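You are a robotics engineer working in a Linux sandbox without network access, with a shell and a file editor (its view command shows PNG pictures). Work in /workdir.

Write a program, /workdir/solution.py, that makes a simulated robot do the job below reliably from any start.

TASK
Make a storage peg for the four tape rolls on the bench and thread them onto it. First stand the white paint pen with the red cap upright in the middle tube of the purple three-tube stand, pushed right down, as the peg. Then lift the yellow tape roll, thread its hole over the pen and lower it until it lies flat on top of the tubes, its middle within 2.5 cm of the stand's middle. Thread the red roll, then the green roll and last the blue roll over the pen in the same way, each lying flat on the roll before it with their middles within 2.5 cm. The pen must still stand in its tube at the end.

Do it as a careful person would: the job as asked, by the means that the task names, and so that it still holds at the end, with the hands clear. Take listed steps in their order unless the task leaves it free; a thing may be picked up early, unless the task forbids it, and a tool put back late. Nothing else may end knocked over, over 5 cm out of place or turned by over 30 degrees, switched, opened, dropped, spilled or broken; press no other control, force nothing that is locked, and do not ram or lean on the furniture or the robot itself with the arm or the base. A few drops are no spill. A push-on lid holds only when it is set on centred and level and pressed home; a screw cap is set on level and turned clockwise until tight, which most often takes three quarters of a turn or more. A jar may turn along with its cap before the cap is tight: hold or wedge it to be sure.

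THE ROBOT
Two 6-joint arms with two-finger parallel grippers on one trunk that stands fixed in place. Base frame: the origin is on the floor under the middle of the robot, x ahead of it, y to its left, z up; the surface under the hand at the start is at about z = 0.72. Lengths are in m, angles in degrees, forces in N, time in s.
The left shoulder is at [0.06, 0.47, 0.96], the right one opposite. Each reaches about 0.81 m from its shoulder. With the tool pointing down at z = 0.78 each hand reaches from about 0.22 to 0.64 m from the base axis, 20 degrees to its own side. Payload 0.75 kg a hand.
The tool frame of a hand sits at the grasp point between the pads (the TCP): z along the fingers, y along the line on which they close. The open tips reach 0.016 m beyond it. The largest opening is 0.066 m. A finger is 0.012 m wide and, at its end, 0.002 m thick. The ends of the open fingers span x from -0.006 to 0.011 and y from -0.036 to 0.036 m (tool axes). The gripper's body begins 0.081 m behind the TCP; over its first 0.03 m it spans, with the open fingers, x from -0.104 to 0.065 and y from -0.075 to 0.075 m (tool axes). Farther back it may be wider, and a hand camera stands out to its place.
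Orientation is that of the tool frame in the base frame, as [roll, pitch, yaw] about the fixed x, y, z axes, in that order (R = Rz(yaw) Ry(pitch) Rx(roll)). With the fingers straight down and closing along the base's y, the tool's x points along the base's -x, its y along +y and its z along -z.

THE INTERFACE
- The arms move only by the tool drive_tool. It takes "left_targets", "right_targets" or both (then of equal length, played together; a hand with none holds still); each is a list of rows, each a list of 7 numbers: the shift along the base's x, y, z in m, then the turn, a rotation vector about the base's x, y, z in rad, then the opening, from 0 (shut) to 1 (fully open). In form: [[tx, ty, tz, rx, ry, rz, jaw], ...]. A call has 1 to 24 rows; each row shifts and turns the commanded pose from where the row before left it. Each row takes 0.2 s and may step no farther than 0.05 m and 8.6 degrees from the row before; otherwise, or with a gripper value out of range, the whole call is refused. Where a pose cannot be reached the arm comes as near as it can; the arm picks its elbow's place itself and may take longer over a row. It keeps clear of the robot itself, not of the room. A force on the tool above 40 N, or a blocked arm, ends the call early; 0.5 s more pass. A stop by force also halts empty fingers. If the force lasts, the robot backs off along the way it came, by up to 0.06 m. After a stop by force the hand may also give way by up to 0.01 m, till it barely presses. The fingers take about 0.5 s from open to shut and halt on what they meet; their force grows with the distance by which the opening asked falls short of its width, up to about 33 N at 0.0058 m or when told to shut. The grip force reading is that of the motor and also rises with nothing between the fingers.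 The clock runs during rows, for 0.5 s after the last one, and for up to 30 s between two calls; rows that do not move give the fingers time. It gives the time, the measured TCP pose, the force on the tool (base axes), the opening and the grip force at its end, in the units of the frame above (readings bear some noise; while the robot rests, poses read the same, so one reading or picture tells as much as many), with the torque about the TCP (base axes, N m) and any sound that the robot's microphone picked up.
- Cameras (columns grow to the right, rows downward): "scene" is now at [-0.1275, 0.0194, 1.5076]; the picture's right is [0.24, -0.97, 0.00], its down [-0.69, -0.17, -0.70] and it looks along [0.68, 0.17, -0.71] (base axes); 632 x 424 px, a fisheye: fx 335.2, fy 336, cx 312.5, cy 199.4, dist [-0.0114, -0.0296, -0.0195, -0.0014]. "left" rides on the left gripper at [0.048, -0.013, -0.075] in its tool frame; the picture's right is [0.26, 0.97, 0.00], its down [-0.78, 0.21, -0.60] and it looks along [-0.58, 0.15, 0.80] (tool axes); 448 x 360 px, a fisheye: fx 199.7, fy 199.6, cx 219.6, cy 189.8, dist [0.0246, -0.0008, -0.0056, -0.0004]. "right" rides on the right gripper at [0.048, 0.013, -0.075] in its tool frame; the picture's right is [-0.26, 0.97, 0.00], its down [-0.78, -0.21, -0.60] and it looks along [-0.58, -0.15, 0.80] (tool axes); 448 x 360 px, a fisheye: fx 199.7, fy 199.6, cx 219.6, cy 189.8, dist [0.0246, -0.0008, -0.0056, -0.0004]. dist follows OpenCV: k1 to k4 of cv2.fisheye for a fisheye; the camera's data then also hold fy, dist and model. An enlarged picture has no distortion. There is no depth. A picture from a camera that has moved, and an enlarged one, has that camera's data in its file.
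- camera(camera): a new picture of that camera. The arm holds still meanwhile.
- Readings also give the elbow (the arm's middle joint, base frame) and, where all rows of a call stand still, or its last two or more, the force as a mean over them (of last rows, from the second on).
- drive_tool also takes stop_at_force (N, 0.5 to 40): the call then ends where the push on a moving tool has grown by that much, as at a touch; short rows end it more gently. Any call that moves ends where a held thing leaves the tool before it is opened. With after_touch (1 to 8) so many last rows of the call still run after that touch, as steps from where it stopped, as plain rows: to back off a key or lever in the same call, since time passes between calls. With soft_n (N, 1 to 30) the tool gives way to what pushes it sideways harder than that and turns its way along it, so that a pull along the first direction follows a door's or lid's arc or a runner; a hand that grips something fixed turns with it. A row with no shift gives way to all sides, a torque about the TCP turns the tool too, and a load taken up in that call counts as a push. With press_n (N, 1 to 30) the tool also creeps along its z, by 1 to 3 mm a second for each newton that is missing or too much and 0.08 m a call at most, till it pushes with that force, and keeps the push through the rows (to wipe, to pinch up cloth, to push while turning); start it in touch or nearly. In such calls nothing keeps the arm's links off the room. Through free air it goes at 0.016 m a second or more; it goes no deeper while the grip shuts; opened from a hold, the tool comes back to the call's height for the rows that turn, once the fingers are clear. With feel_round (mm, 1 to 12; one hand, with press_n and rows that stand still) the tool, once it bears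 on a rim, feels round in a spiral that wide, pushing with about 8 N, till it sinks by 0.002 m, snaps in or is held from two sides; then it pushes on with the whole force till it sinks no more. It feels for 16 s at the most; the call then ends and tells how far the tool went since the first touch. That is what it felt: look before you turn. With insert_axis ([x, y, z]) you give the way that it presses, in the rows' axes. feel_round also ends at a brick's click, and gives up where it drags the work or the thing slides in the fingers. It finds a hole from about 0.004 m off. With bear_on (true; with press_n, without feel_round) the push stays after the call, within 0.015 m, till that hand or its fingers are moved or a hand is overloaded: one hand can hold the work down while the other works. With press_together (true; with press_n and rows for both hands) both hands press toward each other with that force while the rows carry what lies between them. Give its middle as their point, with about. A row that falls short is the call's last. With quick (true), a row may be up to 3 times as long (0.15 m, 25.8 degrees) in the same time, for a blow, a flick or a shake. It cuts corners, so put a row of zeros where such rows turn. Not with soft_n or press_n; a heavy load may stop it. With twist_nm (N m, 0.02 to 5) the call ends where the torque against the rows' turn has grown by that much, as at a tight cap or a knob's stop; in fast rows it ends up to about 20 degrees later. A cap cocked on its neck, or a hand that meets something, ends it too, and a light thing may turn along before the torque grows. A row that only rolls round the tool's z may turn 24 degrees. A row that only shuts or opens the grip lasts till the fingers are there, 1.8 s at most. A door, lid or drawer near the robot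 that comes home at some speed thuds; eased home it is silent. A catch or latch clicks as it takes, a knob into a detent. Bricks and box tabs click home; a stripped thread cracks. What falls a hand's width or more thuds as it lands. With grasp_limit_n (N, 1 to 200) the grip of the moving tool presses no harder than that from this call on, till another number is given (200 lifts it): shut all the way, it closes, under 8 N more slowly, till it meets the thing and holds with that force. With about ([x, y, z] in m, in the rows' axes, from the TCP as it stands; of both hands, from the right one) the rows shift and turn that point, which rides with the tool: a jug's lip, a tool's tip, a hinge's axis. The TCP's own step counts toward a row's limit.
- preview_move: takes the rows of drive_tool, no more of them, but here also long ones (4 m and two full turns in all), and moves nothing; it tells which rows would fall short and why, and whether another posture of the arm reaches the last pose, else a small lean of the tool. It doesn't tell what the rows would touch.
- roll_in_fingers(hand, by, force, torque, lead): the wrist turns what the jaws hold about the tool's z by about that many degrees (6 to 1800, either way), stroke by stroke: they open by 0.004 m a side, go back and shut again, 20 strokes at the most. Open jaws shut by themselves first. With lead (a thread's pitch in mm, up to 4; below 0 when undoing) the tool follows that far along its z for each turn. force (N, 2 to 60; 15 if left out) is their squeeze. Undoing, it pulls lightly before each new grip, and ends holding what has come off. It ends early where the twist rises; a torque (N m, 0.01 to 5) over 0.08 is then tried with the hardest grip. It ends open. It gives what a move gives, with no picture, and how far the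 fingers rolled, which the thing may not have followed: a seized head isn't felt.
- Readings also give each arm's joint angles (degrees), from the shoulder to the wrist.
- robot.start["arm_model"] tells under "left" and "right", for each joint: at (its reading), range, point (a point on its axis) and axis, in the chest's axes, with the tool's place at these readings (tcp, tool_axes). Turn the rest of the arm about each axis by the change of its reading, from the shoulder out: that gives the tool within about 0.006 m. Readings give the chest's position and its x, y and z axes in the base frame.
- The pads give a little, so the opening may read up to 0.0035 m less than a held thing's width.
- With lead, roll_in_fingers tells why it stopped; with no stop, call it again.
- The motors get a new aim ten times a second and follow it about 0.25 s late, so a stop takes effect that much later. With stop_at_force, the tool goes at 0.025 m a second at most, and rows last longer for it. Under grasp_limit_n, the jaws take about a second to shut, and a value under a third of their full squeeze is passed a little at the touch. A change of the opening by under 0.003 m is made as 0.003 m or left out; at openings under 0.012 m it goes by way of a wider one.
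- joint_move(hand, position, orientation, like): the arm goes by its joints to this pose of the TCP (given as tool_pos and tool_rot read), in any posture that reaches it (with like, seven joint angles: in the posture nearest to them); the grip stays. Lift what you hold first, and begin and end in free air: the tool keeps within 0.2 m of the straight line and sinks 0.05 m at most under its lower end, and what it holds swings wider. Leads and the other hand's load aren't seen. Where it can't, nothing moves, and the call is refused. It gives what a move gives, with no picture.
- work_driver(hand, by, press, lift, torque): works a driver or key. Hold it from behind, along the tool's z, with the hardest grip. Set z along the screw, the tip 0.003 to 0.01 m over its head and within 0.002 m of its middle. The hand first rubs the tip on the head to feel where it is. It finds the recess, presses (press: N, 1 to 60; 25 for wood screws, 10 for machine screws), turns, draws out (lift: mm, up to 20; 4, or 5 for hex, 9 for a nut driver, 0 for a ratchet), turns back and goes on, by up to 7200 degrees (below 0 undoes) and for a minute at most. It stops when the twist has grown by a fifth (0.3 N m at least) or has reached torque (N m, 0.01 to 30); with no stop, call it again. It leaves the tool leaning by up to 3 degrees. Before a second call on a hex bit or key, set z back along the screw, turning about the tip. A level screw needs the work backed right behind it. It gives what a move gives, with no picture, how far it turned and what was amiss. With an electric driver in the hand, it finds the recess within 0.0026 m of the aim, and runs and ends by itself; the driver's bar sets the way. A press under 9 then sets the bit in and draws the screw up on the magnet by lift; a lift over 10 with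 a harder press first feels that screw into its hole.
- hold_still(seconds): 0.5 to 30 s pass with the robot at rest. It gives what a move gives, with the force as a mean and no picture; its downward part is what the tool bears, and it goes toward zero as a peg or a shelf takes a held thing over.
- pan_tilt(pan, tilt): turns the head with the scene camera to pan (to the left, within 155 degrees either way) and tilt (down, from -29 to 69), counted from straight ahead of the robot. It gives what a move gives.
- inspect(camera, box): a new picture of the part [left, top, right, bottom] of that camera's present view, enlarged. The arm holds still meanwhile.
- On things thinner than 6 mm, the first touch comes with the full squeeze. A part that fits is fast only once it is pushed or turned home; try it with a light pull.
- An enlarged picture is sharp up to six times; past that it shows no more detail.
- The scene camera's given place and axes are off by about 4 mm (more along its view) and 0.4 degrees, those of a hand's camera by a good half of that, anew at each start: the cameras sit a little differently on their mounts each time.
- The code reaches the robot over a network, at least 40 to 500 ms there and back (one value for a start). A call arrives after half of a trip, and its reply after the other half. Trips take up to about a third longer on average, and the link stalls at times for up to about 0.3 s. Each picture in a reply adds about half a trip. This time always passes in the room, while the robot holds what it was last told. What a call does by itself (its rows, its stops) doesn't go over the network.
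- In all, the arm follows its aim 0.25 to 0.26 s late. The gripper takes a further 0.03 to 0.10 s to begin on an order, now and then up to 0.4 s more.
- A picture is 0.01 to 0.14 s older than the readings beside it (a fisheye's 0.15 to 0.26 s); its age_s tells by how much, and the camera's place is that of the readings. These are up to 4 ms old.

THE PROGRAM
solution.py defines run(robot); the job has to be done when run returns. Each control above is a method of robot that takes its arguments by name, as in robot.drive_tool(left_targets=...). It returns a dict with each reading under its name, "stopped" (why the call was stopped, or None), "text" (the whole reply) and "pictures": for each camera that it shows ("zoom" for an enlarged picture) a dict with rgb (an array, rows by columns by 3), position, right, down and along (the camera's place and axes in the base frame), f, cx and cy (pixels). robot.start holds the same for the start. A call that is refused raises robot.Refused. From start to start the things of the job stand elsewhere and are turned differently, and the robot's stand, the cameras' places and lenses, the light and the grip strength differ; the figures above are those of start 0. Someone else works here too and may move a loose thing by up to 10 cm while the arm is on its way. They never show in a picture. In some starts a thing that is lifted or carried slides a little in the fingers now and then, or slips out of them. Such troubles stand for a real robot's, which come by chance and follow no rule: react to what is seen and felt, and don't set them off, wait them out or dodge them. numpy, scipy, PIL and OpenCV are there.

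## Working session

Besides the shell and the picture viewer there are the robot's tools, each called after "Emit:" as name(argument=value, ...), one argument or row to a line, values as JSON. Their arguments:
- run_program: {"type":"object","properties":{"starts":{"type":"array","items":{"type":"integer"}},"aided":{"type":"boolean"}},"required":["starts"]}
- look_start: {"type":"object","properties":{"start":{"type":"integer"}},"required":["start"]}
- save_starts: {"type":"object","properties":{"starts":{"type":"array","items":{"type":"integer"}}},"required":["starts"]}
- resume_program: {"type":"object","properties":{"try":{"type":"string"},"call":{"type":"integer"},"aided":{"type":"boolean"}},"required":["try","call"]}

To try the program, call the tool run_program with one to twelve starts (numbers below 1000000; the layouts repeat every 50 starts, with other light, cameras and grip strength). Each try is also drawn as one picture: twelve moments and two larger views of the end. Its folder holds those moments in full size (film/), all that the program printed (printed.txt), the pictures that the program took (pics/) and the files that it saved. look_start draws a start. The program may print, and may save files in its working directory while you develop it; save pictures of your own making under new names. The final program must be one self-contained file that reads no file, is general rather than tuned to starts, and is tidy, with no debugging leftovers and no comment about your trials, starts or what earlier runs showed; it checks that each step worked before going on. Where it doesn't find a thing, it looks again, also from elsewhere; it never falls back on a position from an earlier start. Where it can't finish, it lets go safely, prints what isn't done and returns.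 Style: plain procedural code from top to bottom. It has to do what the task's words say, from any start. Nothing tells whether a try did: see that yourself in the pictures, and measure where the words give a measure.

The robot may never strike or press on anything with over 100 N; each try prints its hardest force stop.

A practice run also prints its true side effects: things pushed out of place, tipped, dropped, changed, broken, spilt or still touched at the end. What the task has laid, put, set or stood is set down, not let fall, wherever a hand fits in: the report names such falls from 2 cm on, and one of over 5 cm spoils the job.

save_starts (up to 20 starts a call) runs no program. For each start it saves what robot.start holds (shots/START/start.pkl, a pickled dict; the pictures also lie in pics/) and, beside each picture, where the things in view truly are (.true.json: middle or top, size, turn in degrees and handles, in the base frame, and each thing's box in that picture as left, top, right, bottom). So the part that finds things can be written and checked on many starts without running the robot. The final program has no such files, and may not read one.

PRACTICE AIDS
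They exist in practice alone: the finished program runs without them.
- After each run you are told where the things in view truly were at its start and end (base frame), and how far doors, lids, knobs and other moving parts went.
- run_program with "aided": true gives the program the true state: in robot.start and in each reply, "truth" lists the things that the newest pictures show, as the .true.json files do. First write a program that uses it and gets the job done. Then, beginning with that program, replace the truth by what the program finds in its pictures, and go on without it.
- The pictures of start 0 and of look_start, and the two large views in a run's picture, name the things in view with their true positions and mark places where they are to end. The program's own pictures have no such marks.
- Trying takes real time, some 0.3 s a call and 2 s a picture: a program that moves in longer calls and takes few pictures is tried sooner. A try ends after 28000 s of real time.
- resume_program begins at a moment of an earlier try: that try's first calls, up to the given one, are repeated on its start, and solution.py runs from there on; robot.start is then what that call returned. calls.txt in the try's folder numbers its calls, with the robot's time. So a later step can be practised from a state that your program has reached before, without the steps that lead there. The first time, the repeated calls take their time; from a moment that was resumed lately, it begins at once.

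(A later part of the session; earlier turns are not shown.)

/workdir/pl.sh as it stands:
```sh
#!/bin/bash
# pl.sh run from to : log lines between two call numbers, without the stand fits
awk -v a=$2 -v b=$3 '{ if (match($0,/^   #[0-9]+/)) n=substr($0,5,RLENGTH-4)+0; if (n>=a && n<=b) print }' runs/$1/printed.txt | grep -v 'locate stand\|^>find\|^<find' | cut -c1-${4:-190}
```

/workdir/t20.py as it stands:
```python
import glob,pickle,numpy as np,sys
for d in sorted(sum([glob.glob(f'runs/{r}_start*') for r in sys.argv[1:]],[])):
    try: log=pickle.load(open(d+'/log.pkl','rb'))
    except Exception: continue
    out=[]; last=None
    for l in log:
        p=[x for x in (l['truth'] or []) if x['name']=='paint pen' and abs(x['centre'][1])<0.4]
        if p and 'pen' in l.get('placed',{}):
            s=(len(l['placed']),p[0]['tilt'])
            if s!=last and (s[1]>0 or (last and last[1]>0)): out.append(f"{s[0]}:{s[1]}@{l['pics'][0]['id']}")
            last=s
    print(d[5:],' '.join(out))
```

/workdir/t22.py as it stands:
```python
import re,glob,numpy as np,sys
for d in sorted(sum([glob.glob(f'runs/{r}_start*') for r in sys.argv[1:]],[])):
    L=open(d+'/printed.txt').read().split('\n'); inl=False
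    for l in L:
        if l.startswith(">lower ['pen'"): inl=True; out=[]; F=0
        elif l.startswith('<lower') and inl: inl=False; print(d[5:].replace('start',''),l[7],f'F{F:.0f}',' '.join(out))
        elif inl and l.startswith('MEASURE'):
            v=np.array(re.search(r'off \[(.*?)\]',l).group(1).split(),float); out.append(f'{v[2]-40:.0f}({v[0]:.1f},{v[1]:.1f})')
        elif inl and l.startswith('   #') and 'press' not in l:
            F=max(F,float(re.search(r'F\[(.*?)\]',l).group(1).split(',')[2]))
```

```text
MEASURE [204, 205] cap sup 1.00 off [-1.  -0.3 -0.5] ax [-0.2  0.3] dguess [ 1.8 -0.1  0.2] TRUE [-1.  0. 61.] tilt 0 ERR [-0.4  0.3 53.5]
<check [np.True_, True]
<put_in_place None
The pen stands in the middle tube with the four rolls round it.
............................................................................................................................................................................................................................................................................................................
............................................................................................................................................................................................................................................................................................................
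............................................................................................................................................................................................................................................................................................................
............................................................................................................................................................................................................................................................................................................
............................................................................................................................................................................................................................................................................................................
EVENTS ['pen', 'yellow', 'red', 'green', 'blue'] ['rej-red#93', 'pick_up(red)#93'] real 799 cpu 18

start 176: the program ran to its end; ended at 352 s after 256 calls; force stops 0; side effects: none; picture: runs/043_start176/film.png
truly, at the start (base frame, m): paint pen middle [0.259, -0.02, 0.728], turned -90.0 degrees; paint pen stand middle well top [0.393, -0.066, 0.728], turned 90.0 degrees; tape roll middle [0.286, 0.255, 0.73], turned -62.0 degrees; assembly bench top [0.61, -0.05, 0.72], turned 0.0 degrees; tape roll middle [0.3, -0.2, 0.73], turned 0.0 degrees; tape roll middle [0.444, 0.32, 0.73], turned 165.0 degrees; masking tape middle [0.41, -0.21, 0.726], turned -178.0 degrees; paint pen stand middle [0.393, -0.066, 0.744], turned 90.0 degrees; paint pen cap middle [0.205, -0.02, 0.728], turned -90.0 degrees; printed mount middle [0.51, 0.115, 0.729], turned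 -88.0 degrees; idler wheel middle [0.512, -0.1, 0.729], turned -88.0 degrees; ball bearing middle [0.505, -0.185, 0.723], turned -92.0 degrees; brass insert middle [0.505, 0.045, 0.726], turned -92.0 degrees; paint pot cap middle [0.575, 0.225, 0.772], turned -92.0 degrees; ball bearing middle [0.545, -0.2, 0.723], turned -88.0 degrees; printed mount middle [0.57, 0.12, 0.729], turned -95.0 degrees
truly, at the end (base frame, m): paint pen middle [0.393, -0.069, 0.789], turned 83.0 degrees; paint pen stand middle well top [0.394, -0.067, 0.728], turned 90.0 degrees; tape roll middle [0.399, -0.064, 0.778], turned -45.0 degrees; assembly bench top [0.61, -0.05, 0.72], turned 0.0 degrees; tape roll middle [0.399, -0.071, 0.798], turned -32.0 degrees; tape roll middle [0.395, -0.069, 0.818], turned 141.0 degrees; masking tape middle [0.392, -0.068, 0.834], turned -72.0 degrees; game turret middle [0.44, 0.6, 0.748], turned -95.0 degrees; game turret middle [0.38, 0.66, 0.748], turned -88.0 degrees; printed vase middle [0.552, 0.48, 0.765], turned 0.0 degrees; brass eyelet middle [0.5, -0.565, 0.722], turned -88.0 degrees; printed vase middle [0.551, 0.371, 0.765], turned 20.0 degrees; leather key tag middle [0.53, -0.48, 0.722], turned -88.0 degrees; badge front middle [0.512, -0.385, 0.723], turned -88.0 degrees; toy rocket middle [0.53, 0.62, 0.757], turned -95.0 degrees; leather key tag middle [0.58, -0.475, 0.722], turned -95.0 degrees
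truly, parts that move: bench scale power switch turns from 0 (shut) to 24 (open) degrees: -0 at the start, -0 to -0 on the way, -0 at the end; insert press power switch turns from 0 (shut) to 24 (open) degrees: -0 at the start, -0 to -0 on the way, -0 at the end
 -21] F[11.9, 0.1, 2.3] w0.0168
>check ['blue', 'left'] call 253
 [254] locate stand sup 1.00 [389.9 -65.7 710.4] ax[-0.4 -0.1 57.3] d[-0.1 -0.   0.   0.  -0.  -0. ]
 [255] locate stand sup 1.00 [395.8 -65.9 718.4] ax[-0.3 -0.1 57.3] d[-0.4  0.  -0.2  0.   0.1 -0.1]
   #256 t352.3 l n12 p[0.3299, 0.4783, 0.9836] q[-4, -21, 0, 126, 3, 65, -21] F[12.8, -0.6, 1.1] w0.066
MEASURE [254, 255] blue sup 0.96 off [-0.6 -1.3 -0.1] ax [ 0.4 -0.3] dguess [-0.6 -1.3 -0.1] tilt 0 ERR [ 1.4 -0.3 -0.1]
MEASURE [254, 255] cap sup 0.98 off [ 0.6 -2.3 -0.9] ax [-1.  -0.2] dguess [ 1.4 -0.2 -1. ] TRUE [-1. -2. 61.] tilt 0 ERR [-0.4 -0.7 53.1]
<check [np.True_, True]
<put_in_place None
The pen stands in the middle tube with the four rolls round it.
............................................................................................................................................................................................................................................................................................................
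............................................................................................................................................................................................................................................................................................................
............................................................................................................................................................................................................................................................................................................
............................................................................................................................................................................................................................................................................................................
............................................................................................................................................................................................................................................................................................................
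EVENTS ['pen', 'yellow', 'red', 'green', 'blue'] ['rej-pen#9', 'rej-pen#10', 'rej-pen#11', 'TEXT#28', 'STOP#28', 'lay_down(left)#30', 'shift_over(pen)#30', 'rej-pen#36', 'rej-pen#37', 'rej-pen#38', 'lay_down(left)#63', 'shift_over(pen)#63'] real 822 cpu 24

start 183: the program ran to its end; ended at 310 s after 244 calls; force stops 0; side effects: none; picture: runs/043_start183/film.png
truly, at the start (base frame, m): paint pen middle [0.309, 0.08, 0.728], turned -90.0 degrees; paint pen stand middle well top [0.441, 0.135, 0.728], turned 90.0 degrees; tape roll middle [0.343, 0.241, 0.73], turned 95.0 degrees; assembly bench top [0.66, 0.05, 0.72], turned 0.0 degrees; tape roll middle [0.333, -0.067, 0.73], turned 7.0 degrees; tape roll middle [0.396, 0.441, 0.73], turned -3.0 degrees; masking tape middle [0.45, -0.15, 0.726], turned 0.0 degrees; paint pen cap middle [0.255, 0.08, 0.728], turned -90.0 degrees; paint pen stand middle [0.441, 0.135, 0.744], turned 90.0 degrees; idler wheel middle [0.562, 0.0, 0.729], turned -88.0 degrees; ball bearing middle [0.555, -0.085, 0.723], turned -92.0 degrees; ball bearing middle [0.595, -0.1, 0.723], turned -88.0 degrees; badge back middle [0.562, -0.2, 0.723], turned -88.0 degrees; printed mount middle [0.56, 0.215, 0.729], turned -88.0 degrees; paint pot cap middle [0.625, 0.325, 0.772], turned -92.0 degrees; brass insert middle [0.59, 0.125, 0.726], turned -88.0 degrees
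truly, at the end (base frame, m): paint pen middle [0.445, 0.133, 0.789], turned 1.0 degrees; paint pen stand middle well top [0.443, 0.134, 0.728], turned 90.0 degrees; tape roll middle [0.449, 0.136, 0.778], turned 101.0 degrees; assembly bench top [0.66, 0.05, 0.72], turned 0.0 degrees; tape roll middle [0.449, 0.136, 0.798], turned -35.0 degrees; tape roll middle [0.447, 0.132, 0.818], turned -12.0 degrees; masking tape middle [0.447, 0.133, 0.834], turned 51.0 degrees; sponge middle [0.39, -0.68, 0.736]; printed vase middle [0.601, 0.471, 0.765], turned 20.0 degrees; game turret middle [0.49, 0.7, 0.748], turned -95.0 degrees; paint pen middle [0.49, -0.661, 0.728], turned 0.0 degrees; printed vase middle [0.602, 0.58, 0.765], turned 0.0 degrees; game turret middle [0.43, 0.76, 0.748], turned -88.0 degrees; test cube middle [0.58, -0.57, 0.73], turned -88.0 degrees; leather key tag middle [0.58, -0.38, 0.722], turned -88.0 degrees; paint pen cap middle [0.445, 0.133, 0.843], turned 1.0 degrees
truly, parts that move: insert press power switch turns from 0 (shut) to 24 (open) degrees: -0 at the start, -0 to -0 on the way, -0 at the end
 50, -14, 38, 20] F[16.8, 25.7, -3.8] w0.0173
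<bring True
   #241 t306.2 r n21 p[0.332, -0.4764, 1.0005] q[-5, -22, 0, 124, 5, 67, -21] F[13.0, -0.3, 1.9] w0.0173
>check ['blue', 'left'] call 241
 [242] locate stand sup 0.98 [440.1 129.6 714.6] ax[-0.3  0.2 57.3] d[ 0.  -0.1  0.  -0.  -0.  -0.1]
 [243] locate stand sup 0.98 [444.2 131.8 721.5] ax[-0.2  0.2 57.3] d[-0.4  0.7  0.2 -0.   0.   0.1]
   #244 t309.6 l n11 p[0.3292, 0.4799, 0.9797] q[-4, -20, 0, 127, 4, 65, -22] F[12.2, 0.2, -0.6] w0.066
MEASURE [242, 243] blue sup 0.97 off [ 4.2 -0.9  0.2] ax [0.5 0.4] dguess [ 4.2 -0.9  0.2] tilt 0 ERR [0.2 0.1 0.1]
MEASURE [242, 243] cap sup 0.99 off [ 2.2 -0.5 -0.7] ax [-0.2  0. ] dguess [0.7 0.4 0.5] TRUE [  2.  -1. 115.] tilt 0 ERR [-0.2  0.5 -0.7]
<check [np.True_, True]
<put_in_place None
The pen stands in the middle tube with the four rolls round it.
............................................................................................................................................................................................................................................................................................................
............................................................................................................................................................................................................................................................................................................
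............................................................................................................................................................................................................................................................................................................
............................................................................................................................................................................................................................................................................................................
............................................................................................................................................................................................................................................................................................................
EVENTS ['pen', 'yellow', 'red', 'green', 'blue'] ['lay_down(left)#28', 'shift_over(pen)#28', 'pick_up(green)#173'] real 778 cpu 22

start 188: the program ran to its end; ended at 341 s after 244 calls; force stops 0; side effects: none; picture: runs/043_start188/film.png
truly, at the start (base frame, m): paint pen middle [0.259, -0.02, 0.728], turned -90.0 degrees; paint pen stand middle well top [0.373, 0.014, 0.728], turned 90.0 degrees; tape roll middle [0.296, 0.189, 0.73], turned -68.0 degrees; assembly bench top [0.61, -0.05, 0.72], turned 0.0 degrees; tape roll middle [0.333, -0.192, 0.73], turned 179.0 degrees; tape roll middle [0.417, 0.34, 0.73], turned -127.0 degrees; masking tape middle [0.358, -0.309, 0.726], turned -175.0 degrees; ball bearing middle [0.505, -0.185, 0.723], turned -92.0 degrees; idler wheel middle [0.512, -0.1, 0.729], turned -88.0 degrees; ball bearing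 middle [0.545, -0.2, 0.723], turned -88.0 degrees; paint pen stand middle [0.373, 0.014, 0.744], turned 90.0 degrees; badge back middle [0.512, -0.3, 0.723], turned -88.0 degrees; ball bearing middle [0.58, -0.18, 0.723], turned -95.0 degrees; idler wheel middle [0.58, -0.08, 0.729], turned -95.0 degrees; paint pen cap middle [0.205, -0.02, 0.728], turned -90.0 degrees; badge back middle [0.58, -0.29, 0.723], turned -95.0 degrees
truly, at the end (base frame, m): paint pen middle [0.373, 0.016, 0.789], turned 161.0 degrees; paint pen stand middle well top [0.373, 0.014, 0.728], turned 90.0 degrees; tape roll middle [0.376, 0.016, 0.778], turned -54.0 degrees; assembly bench top [0.61, -0.05, 0.72], turned 0.0 degrees; tape roll middle [0.377, 0.012, 0.798], turned -177.0 degrees; tape roll middle [0.374, 0.017, 0.818], turned -135.0 degrees; masking tape middle [0.373, 0.015, 0.834], turned -55.0 degrees; game turret middle [0.44, 0.6, 0.748], turned -95.0 degrees; game turret middle [0.38, 0.66, 0.748], turned -88.0 degrees; printed vase middle [0.552, 0.48, 0.765], turned 0.0 degrees; printed vase middle [0.551, 0.371, 0.765], turned 20.0 degrees; brass eyelet middle [0.5, -0.565, 0.722], turned -88.0 degrees; leather key tag middle [0.53, -0.48, 0.722], turned -88.0 degrees; badge front middle [0.512, -0.385, 0.723], turned -88.0 degrees; toy rocket middle [0.53, 0.62, 0.757], turned -95.0 degrees; leather key tag middle [0.58, -0.475, 0.722], turned -95.0 degrees
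truly, parts that move: insert press power switch turns from 0 (shut) to 24 (open) degrees: -0 at the start, -0 to -0 on the way, -0 at the end
  #241 t337.4 r n15 p[0.3323, -0.4751, 0.9986] q[-3, -22, 0, 125, 3, 67, -20] F[12.2, -0.8, 3.9] w0.017
>check ['blue', 'left'] call 241
 [242] locate stand sup 0.97 [366.1  16.7 720. ] ax[-0.7  0.  57.3] d[ 0.1 -0.  -0.  -0.  -0.  -0. ]
 [243] locate stand sup 1.00 [360.    8.8 716.8] ax[ 1.6 -0.8 57.3] d[-0.2 -0.  -0.1  0.   0.   0. ]
   #244 t341.4 l n13 p[0.3292, 0.4769, 0.9807] q[-4, -21, 0, 127, 3, 65, -20] F[12.6, 0.3, 1.6] w0.066
MEASURE [242, 243] blue sup 0.94 off [ 1.2  0.9 -0. ] ax [0.5 0. ] dguess [ 1.2  0.9 -0. ] tilt 0 ERR [ 1.2 -0.1 -0. ]
MEASURE [242, 243] cap sup 1.00 off [ 0.2  1.6 -0.4] ax [-0.6 -0.2] dguess [ 0.6  0.2 -1. ] TRUE [ 0.  2. 61.] tilt 0 ERR [-1.  -0.7 53.6]
<check [np.True_, True]
<put_in_place None
The pen stands in the middle tube with the four rolls round it.
............................................................................................................................................................................................................................................................................................................
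............................................................................................................................................................................................................................................................................................................
............................................................................................................................................................................................................................................................................................................
............................................................................................................................................................................................................................................................................................................
............................................................................................................................................................................................................................................................................................................
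EVENTS ['pen', 'yellow', 'red', 'green', 'blue'] ['rej-pen#9', 'rej-pen#10', 'rej-pen#11', 'lay_down(right)#36', 'shift_over(pen)#36', 'rej-blue#205', 'pick_up(blue)#205'] real 931 cpu 20
```

```bash
cd /workdir && ./pl.sh 043_start154 108 142 210; echo ------; ./pl.sh 043_start176 8 70 210; python3 t22.py 043 | cut -c1-200; python3 t20.py 043
```

```text
   #111 t150.7 r n17 p[0.3212, -0.2001, 0.9217] q[67, 2, 0, 128, -62, 49, 109] F[0.5, 1.9, 5.9] w0.066
   #112 t152.6 r n6 p[0.3167, -0.1945, 0.8169] q[67, 19, 0, 132, -82, 41, 138] F[-0.5, 3.5, 6.2] w0.066
 [113] locate red sup 1.00 [ 351.8 -163.9  724.7] ax[ 1.4  1.7 57.3] d[ 4.5 -6.2  0.4 -1.7  1.  -3.1]
   #114 t154.3 r n3 p[0.3416, -0.2001, 0.7702] q[62, 29, 0, 129, -91, 38, 145] F[-4.6, -8.1, 7.4] w0.066
 [115] locate red sup 0.95 [ 353.2 -161.6  727.3] ax[ 1.1  1.2 57.3] d[ 1.4  2.4  2.7  0.5 -0.3 -1.7]
   #116 t156.0 r n2 p[0.3423, -0.1985, 0.7697] q[62, 29, 0, 129, -91, 38, 145] F[-5.4, -8.3, 6.6] w0.0341
   #117 t157.3 r n3 p[0.354, -0.2, 0.7508] q[60, 33, 0, 127, -96, 38, 149] F[-5.5, -7.0, 8.3] w0.0341
   #118 t159.0 r n5 p[0.3544, -0.1997, 0.7397] q[60, 36, 0, 126, -98, 38, 152] F[-4.7, -7.8, 8.0] w0.0341 press
   #119 t160.7 r n5 p[0.3545, -0.1988, 0.7383] q[60, 36, 0, 126, -99, 38, 153] F[-7.5, -10.5, 13.4] w0.0336 press
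   #120 t162.5 r n5 p[0.3546, -0.1986, 0.7383] q[60, 36, 0, 126, -99, 38, 153] F[-8.5, -9.7, 15.3] w0.0334 press
   #121 t163.4 r n1 p[0.3546, -0.1988, 0.7383] q[60, 36, 0, 126, -99, 38, 153] F[2.8, 5.9, -1.5] w0.0338
   #122 t164.8 r n2 p[0.354, -0.1984, 0.7384] q[60, 36, 0, 126, -99, 38, 152] F[2.4, 7.3, -0.5] w0.0115
<pick_up True
>bring ['red', 'right'] call 122
   #123 t167.8 r n24 p[0.3523, -0.202, 0.8359] q[60, 17, 0, 128, -74, 39, 122] F[-2.8, -5.3, -0.7] w0.0 STOP stopped in row 9 (right hand): the held thing left the tool; the commanded pose is now the measured o
   TEXT ['stopped in row 9 (right hand): the held thing left the tool; the commanded pose is now the measured one']
<bring False
   #124 t172.7 r n21 p[0.3308, -0.4774, 0.9809] q[-5, -20, 0, 126, 5, 65, -21] F[13.7, 0.1, 1.4] w0.0
>check ['red', 'left'] call 124
   #125 t175.8 l n12 p[0.423, 0.0995, 0.942] q[34, 18, 0, 101, 53, 40, -81] F[-11.7, 9.6, 2.2] w0.066
   #128 t179.8 l n12 p[0.3308, 0.4789, 0.9846] q[-4, -21, 0, 126, 3, 65, -21] F[10.6, 0.3, 1.3] w0.066
MEASURE [126, 127] red sup 0.07 REJECTED off [82.5  2.8 64.6] ax [ 1.8 -1.2] dguess [82.5  2.8 64.6] tilt 0 ERR [78.5  1.8 84.6]
<check [False, False]
 [132] locate red sup 0.98 [ 376.1 -195.2  731.7] ax[-8.6  1.4 56.6] d[-4.2 -0.3  1.7 -1.5 -8.6  0.4]
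GRIP red right z [0.71, 0.0, -0.71] x [-0.71, 0.0, -0.71] heading -40 cost 3.6
>pick_up ['red', 'right', np.int64(-40)] call 132
   #133 t186.6 r n20 p[0.326, -0.2092, 0.9227] q[69, 18, 0, 110, -52, 80, 134] F[-3.6, -12.2, 1.4] w0.066
   #134 t188.5 r n6 p[0.3254, -0.2046, 0.8152] q[69, 33, 0, 112, -56, 68, 149] F[-3.6, -7.5, 5.6] w0.066
 [135] locate red sup 0.99 [ 375.9 -200.5  730.8] ax[-6.6  2.4 56.9] d[-0.2 -5.3 -0.9 -0.2  1.8 -5.9]
   #136 t190.2 r n3 p[0.3406, -0.2235, 0.774] q[65, 38, 0, 113, -59, 63, 151] F[0.8, 4.2, 5.1] w0.066
 [137] locate red sup 0.98 [ 378.3 -199.3  732.9] ax[-6.8  2.3 56.8] d[ 2.5  1.1  2.2  0.4 -0.3 -2.8]
   #138 t191.8 r n2 p[0.3409, -0.2236, 0.7726] q[65, 38, 0, 113, -59, 63, 151] F[1.1, 4.7, 2.8] w0.0341
   #139 t193.2 r n3 p[0.353, -0.2268, 0.7541] q[64, 41, 0, 112, -62, 61, 153] F[-5.0, -8.1, 7.7] w0.0341
   #140 t194.9 r n5 p[0.3539, -0.2267, 0.7453] q[63, 43, 0, 111, -62, 60, 154] F[-5.9, -9.0, 8.2] w0.0341 press
   #141 t196.6 r n5 p[0.354, -0.2268, 0.738] q[63, 44, 0, 110, -62, 60, 154] F[-5.3, -8.7, 13.5] w0.0343 press
   #142 t198.3 r n5 p[0.3541, -0.2267, 0.738] q[63, 44, 0, 110, -62, 60, 154] F[-7.2, -9.1, 11.6] w0.0348 press
------
   #12 t11.8 r n10 p[0.3496, -0.104, 0.926] q[49, 34, 0, 66, 6, 93, 28] F[-14.1, -14.8, -2.9] w0.066
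 [14] locate pen sup 0.91 [315.4  -8.3 730.1] ax[-57.2   2.7   3. ] d[13.1  0.1  2.  -0.1  3.   2.3]
   #15 t15.3 r n11 p[0.3292, -0.4764, 0.9852] q[-4, -21, 0, 126, 4, 66, -21] F[11.6, 0.1, 3.5] w0.066
>plan_shift ['pen', np.float64(0.22750000000000004), 100] call 15
<plan_shift ['left', '[11.2 -0.  76.5] ax[-55.3   0.   14.8]', 0, '[371.4 208.7 728.1] ax[-28.7 -49.6   0. ]']
>shift_over ['pen', 'left', 0] call 15
GRIP pen left z [-0.97, 0.0, 0.26] x [-0.26, 0.0, -0.97] heading 0 cost 5.1
>pick_up ['pen', 'left', 0] call 15
   #16 t22.4 l n24 p[0.2885, 0.0306, 0.9144] q[56, 38, 0, 63, 16, 89, -114] F[-13.4, 20.0, -2.9] w0.066
   #17 t23.5 l n2 p[0.2516, -0.001, 0.9102] q[61, 43, 0, 56, 16, 94, -122] F[-12.2, 23.4, -2.5] w0.066
   #18 t24.9 l n4 p[0.2515, -0.0029, 0.8353] q[62, 46, 0, 64, 16, 80, -125] F[2.6, -3.9, 4.6] w0.066
 [19] locate pen sup 0.93 [321.4 -23.5 723.9] ax[-57.3  -1.4  -0.7] d[  6.  -15.2  -6.2   0.2  -3.7   4.1]
   #20 t26.6 l n4 p[0.246, -0.0245, 0.7715] q[65, 53, 0, 62, 13, 72, -119] F[-9.0, 19.9, 3.9] w0.066
 [21] locate pen sup 0.82 [321.2 -22.9 728.1] ax[-57.3  -1.6  -1.7] d[-0.2  0.6  4.2 -0.  -1.   0.2]
   #22 t28.1 l n2 p[0.2472, -0.0264, 0.7708] q[65, 53, 0, 62, 13, 71, -119] F[-1.6, 4.5, 3.0] w0.034
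   #23 t29.4 l n3 p[0.2439, -0.0224, 0.7509] q[65, 54, 0, 64, 13, 68, -119] F[2.6, -5.0, 3.5] w0.034
   #24 t31.0 l n5 p[0.2434, -0.0206, 0.7367] q[65, 56, 0, 64, 13, 66, -119] F[-5.9, 12.1, 7.6] w0.0338 press
   #25 t32.6 l n5 p[0.2434, -0.0209, 0.7367] q[65, 56, 0, 64, 13, 66, -119] F[-7.9, 17.1, 11.1] w0.0334 press
   #26 t33.5 l n1 p[0.243, -0.0194, 0.7369] q[65, 56, 0, 64, 13, 67, -119] F[9.6, -19.3, -7.1] w0.034
   #27 t34.7 l n2 p[0.2425, -0.0188, 0.7369] q[65, 56, 0, 64, 13, 67, -119] F[8.7, -20.5, -1.0] w0.0147
<pick_up True
>lay_down ['left', 0.82] call 27
   #28 t37.2 l n16 p[0.2453, -0.0176, 0.8178] q[65, 47, 0, 64, 12, 76, -116] F[-4.6, 8.6, 1.5] w0.0 STOP stopped in row 8 (left hand): the held thing left the tool; the commanded pose is now the measured one
   TEXT ['stopped in row 8 (left hand): the held thing left the tool; the commanded pose is now the measured one']
   #29 t38.4 l n2 p[0.2455, -0.0176, 0.8179] q[65, 47, 0, 64, 12, 76, -116] F[-9.1, 18.7, 0.0] w0.034
   #30 t40.6 l n8 p[0.2473, -0.0181, 0.8607] q[64, 46, 0, 58, 12, 84, -115] F[-1.9, 1.9, -8.5] w0.034
<lay_down None
<shift_over None
   #31 t46.1 l n24 p[0.3809, 0.4002, 0.978] q[11, -7, 0, 114, 3, 68, -37] F[14.5, -3.7, 2.9] w0.034
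   #32 t48.0 l n5 p[0.3319, 0.477, 0.9919] q[-2, -20, 0, 124, 1, 68, -18] F[12.8, 0.2, 2.5] w0.034
 [36] locate pen sup 0.18 REJECTED [621.3 727.4 727. ] ax[-36.  -44.6   0.4] d[-2.8 -7.2 -1.1 -0.3  0.3  1.1]
 [37] locate pen sup 0.14 REJECTED [622.   24.2 728.2] ax[-14.8 -55.3   0.3] d[-0.8 -1.7  0.1 -0.3  0.1  0. ]
 [38] locate pen sup 0.11 REJECTED [295.7 -78.3 725.6] ax[-19.9 -53.7   0.2] d[-3.8  1.5 -2.5 -0.2  0.1 -0.3]
   #39 t52.8 r n10 p[0.3515, -0.1014, 0.921] q[49, 36, 0, 65, 7, 94, 28] F[-13.9, -15.1, -2.8] w0.066
 [41] locate pen sup 0.96 [306.7  13.3 726.7] ax[-57.2  -1.    3.8] d[ 8.9 -3.7 -1.4 -0.2  3.8  1. ]
   #42 t56.3 r n11 p[0.3322, -0.4764, 0.9843] q[-5, -20, 0, 126, 5, 66, -22] F[10.4, 0.8, 3.3] w0.066
>plan_shift ['pen', np.float64(0.22750000000000004), 100] call 42
<plan_shift ['left', '[11.2 -0.  76.5] ax[-55.3   0.   14.8]', 0, '[371.4 208.7 728.1] ax[-28.7 -49.6   0. ]']
>shift_over ['pen', 'left', 0] call 42
GRIP pen left z [-0.97, 0.0, 0.26] x [-0.26, 0.0, -0.97] heading 0 cost 8.0
>pick_up ['pen', 'left', 0] call 42
   #43 t63.4 l n24 p[0.279, 0.0437, 0.9172] q[56, 34, 0, 70, 17, 86, -112] F[-12.0, 18.1, -2.5] w0.066
   #44 t64.4 l n2 p[0.2448, 0.0152, 0.912] q[61, 38, 0, 64, 18, 90, -120] F[-11.3, 19.8, -2.3] w0.066
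   #45 t66.0 l n5 p[0.2447, 0.0121, 0.8324] q[61, 42, 0, 72, 17, 75, -124] F[2.9, -4.4, 4.8] w0.066
 [46] locate pen sup 0.94 [312.7  -3.8 723.8] ax[-57.1  -4.6  -1.1] d[  6.  -17.1  -2.9   0.5  -4.8   3.7]
   #47 t67.7 l n4 p[0.2381, -0.007, 0.7717] q[64, 48, 0, 71, 14, 66, -118] F[-7.1, 18.8, 3.4] w0.066
 [48] locate pen sup 0.87 [311.7  -3.1 727.2] ax[-57.1  -4.7  -1.7] d[-1.   0.7  3.4  0.  -0.6  0. ]
   #49 t69.2 l n2 p[0.2388, -0.0076, 0.7718] q[64, 48, 0, 71, 14, 66, -118] F[-7.4, 18.4, 4.1] w0.034
   #50 t70.6 l n4 p[0.2355, -0.0082, 0.749] q[65, 51, 0, 71, 14, 63, -117] F[3.3, -4.8, 4.6] w0.034
   #51 t72.2 l n5 p[0.2349, -0.0068, 0.7369] q[65, 52, 0, 71, 14, 62, -117] F[-1.8, 5.6, 12.8] w0.0329 press
   #52 t73.8 l n5 p[0.2349, -0.0068, 0.7369] q[65, 52, 0, 71, 14, 62, -117] F[-2.4, 7.8, 9.1] w0.0329 press
   #53 t74.7 l n1 p[0.2346, -0.0056, 0.7371] q[65, 52, 0, 72, 14, 62, -117] F[6.6, -15.2, -7.2] w0.034
   #54 t75.9 l n2 p[0.2334, -0.0036, 0.7373] q[65, 52, 0, 72, 14, 63, -117] F[3.5, -6.8, 0.3] w0.015
<pick_up True
>lay_down ['left', 0.82] call 54
   #55 t79.5 l n15 p[0.3318, 0.1397, 0.8192] q[44, 26, 0, 104, 18, 49, -88] F[12.5, -12.3, -5.1] w0.0147
   #56 t81.4 l n5 p[0.3335, 0.1427, 0.761] q[43, 33, 0, 107, 24, 39, -94] F[1.9, -2.5, 4.6] w0.0147
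   #57 t82.2 l n1 p[0.3332, 0.1434, 0.7544] q[43, 34, 0, 106, 23, 39, -95] F[-11.3, 9.1, 4.1] w0.0147
   #58 t83.8 l n5 p[0.3326, 0.1444, 0.7433] q[43, 36, 0, 105, 24, 39, -96] F[-9.5, 8.9, 5.5] w0.0147 press
   #59 t85.5 l n5 p[0.3338, 0.1433, 0.7383] q[43, 36, 0, 105, 25, 38, -97] F[-9.2, 9.4, 12.5] w0.0147 press
   #60 t87.1 l n5 p[0.3343, 0.1428, 0.7383] q[43, 36, 0, 105, 25, 38, -97] F[-8.9, 6.8, 11.2] w0.0147 press
   #61 t87.9 l n1 p[0.3339, 0.1439, 0.7383] q[43, 36, 0, 105, 24, 38, -96] F[-0.8, -0.5, -2.7] w0.0147
   #62 t89.1 l n2 p[0.3341, 0.1438, 0.7385] q[43, 36, 0, 105, 24, 38, -96] F[0.6, 0.1, -2.5] w0.0338
   #63 t91.4 l n8 p[0.3336, 0.1488, 0.7909] q[43, 29, 0, 105, 21, 46, -92] F[-2.0, 1.7, -9.4] w0.0338
<lay_down None
<shift_over None
   #64 t96.8 l n24 p[0.3412, 0.4611, 0.9854] q[0, -19, 0, 124, 2, 65, -22] F[13.5, -1.9, 2.5] w0.0338
   #65 t97.6 l n1 p[0.3324, 0.4757, 0.9884] q[-2, -20, 0, 125, 1, 66, -18] F[12.8, 0.1, 3.7] w0.0338
 [69] locate pen sup 0.91 [368.8 210.6 722.8] ax[-30.8 -48.3   0.7] d[ 4.2 -4.  -5.3 -0.5  0.5 -2.6]
GRIP pen left z [-0.77, 0.0, -0.64] x [0.64, 0.0, -0.77] heading 0 cost 2.7
>pick_up ['pen', 'left', 0] call 69
   #70 t103.5 l n18 p[0.3152, 0.129, 0.9149] q[67, 32, 0, 80, -30, 93, -50] F[-7.1, 17.0, -1.5] w0.0658
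043_137 T F7 34(2.5,9.7) 21(0.1,0.5) 14(-0.7,0.2) 6(1.3,-1.1) 4(-1.5,-0.1) -12(0.1,1.3) -41(2.3,1.1)
043_154 T F7 26(-11.1,-8.3) 22(-0.5,-1.3) 14(-0.3,0.7) 8(1.6,-0.0) 4(2.0,-0.1) 2(-1.5,0.4) -12(-1.0,1.7) -41(-0.7,-1.2)
043_160 T F5 25(2.0,4.6) 9(-1.0,2.0) 7(-0.1,-1.2) -15(-2.5,0.0) -41(-2.4,0.1)
043_167 T F5 36(-3.9,2.0) 15(0.6,1.9) 7(0.3,-1.3) -13(-1.3,-1.6) -41(-0.9,0.3)
043_176 T F5 23(-2.3,1.4) 13(0.3,0.3) 6(-0.1,0.3) -11(0.2,-0.7) -40(-0.7,-1.2)
043_183 T F6 24(-7.0,-5.8) 24(-0.2,0.2) 16(1.6,0.2) 10(1.7,0.2) 0(-0.3,2.3) 24(0.9,-1.3) 21(0.9,-2.1) 11(-1.8,0.5) 4(-0.7,0.2) -10(3.2,-1.0) -41(3.1,-0.8)
043_187 T F5 19(-8.8,7.9) 21(0.5,1.6) 12(-0.3,-0.7) 4(-0.4,-1.3) -16(-2.0,2.7) -41(0.5,1.7)
043_188 T F7 38(-0.9,-3.7) 14(1.5,-1.6) 8(-0.8,0.3) 3(0.1,-0.1) -14(-1.6,-0.6) -41(0.2,2.0)
043_start137 
043_start154 
043_start160 
043_start167 
043_start176 
043_start183 
043_start187 
043_start188 
```

```bash
cd /workdir && cp core.py solution.py && python3 -m pyflakes solution.py 2>&1 | head; grep -n "truth\|open(\|pickle" solution.py; wc -l solution.py
```

```text
python3.13: No module named pyflakes
1029 solution.py
```

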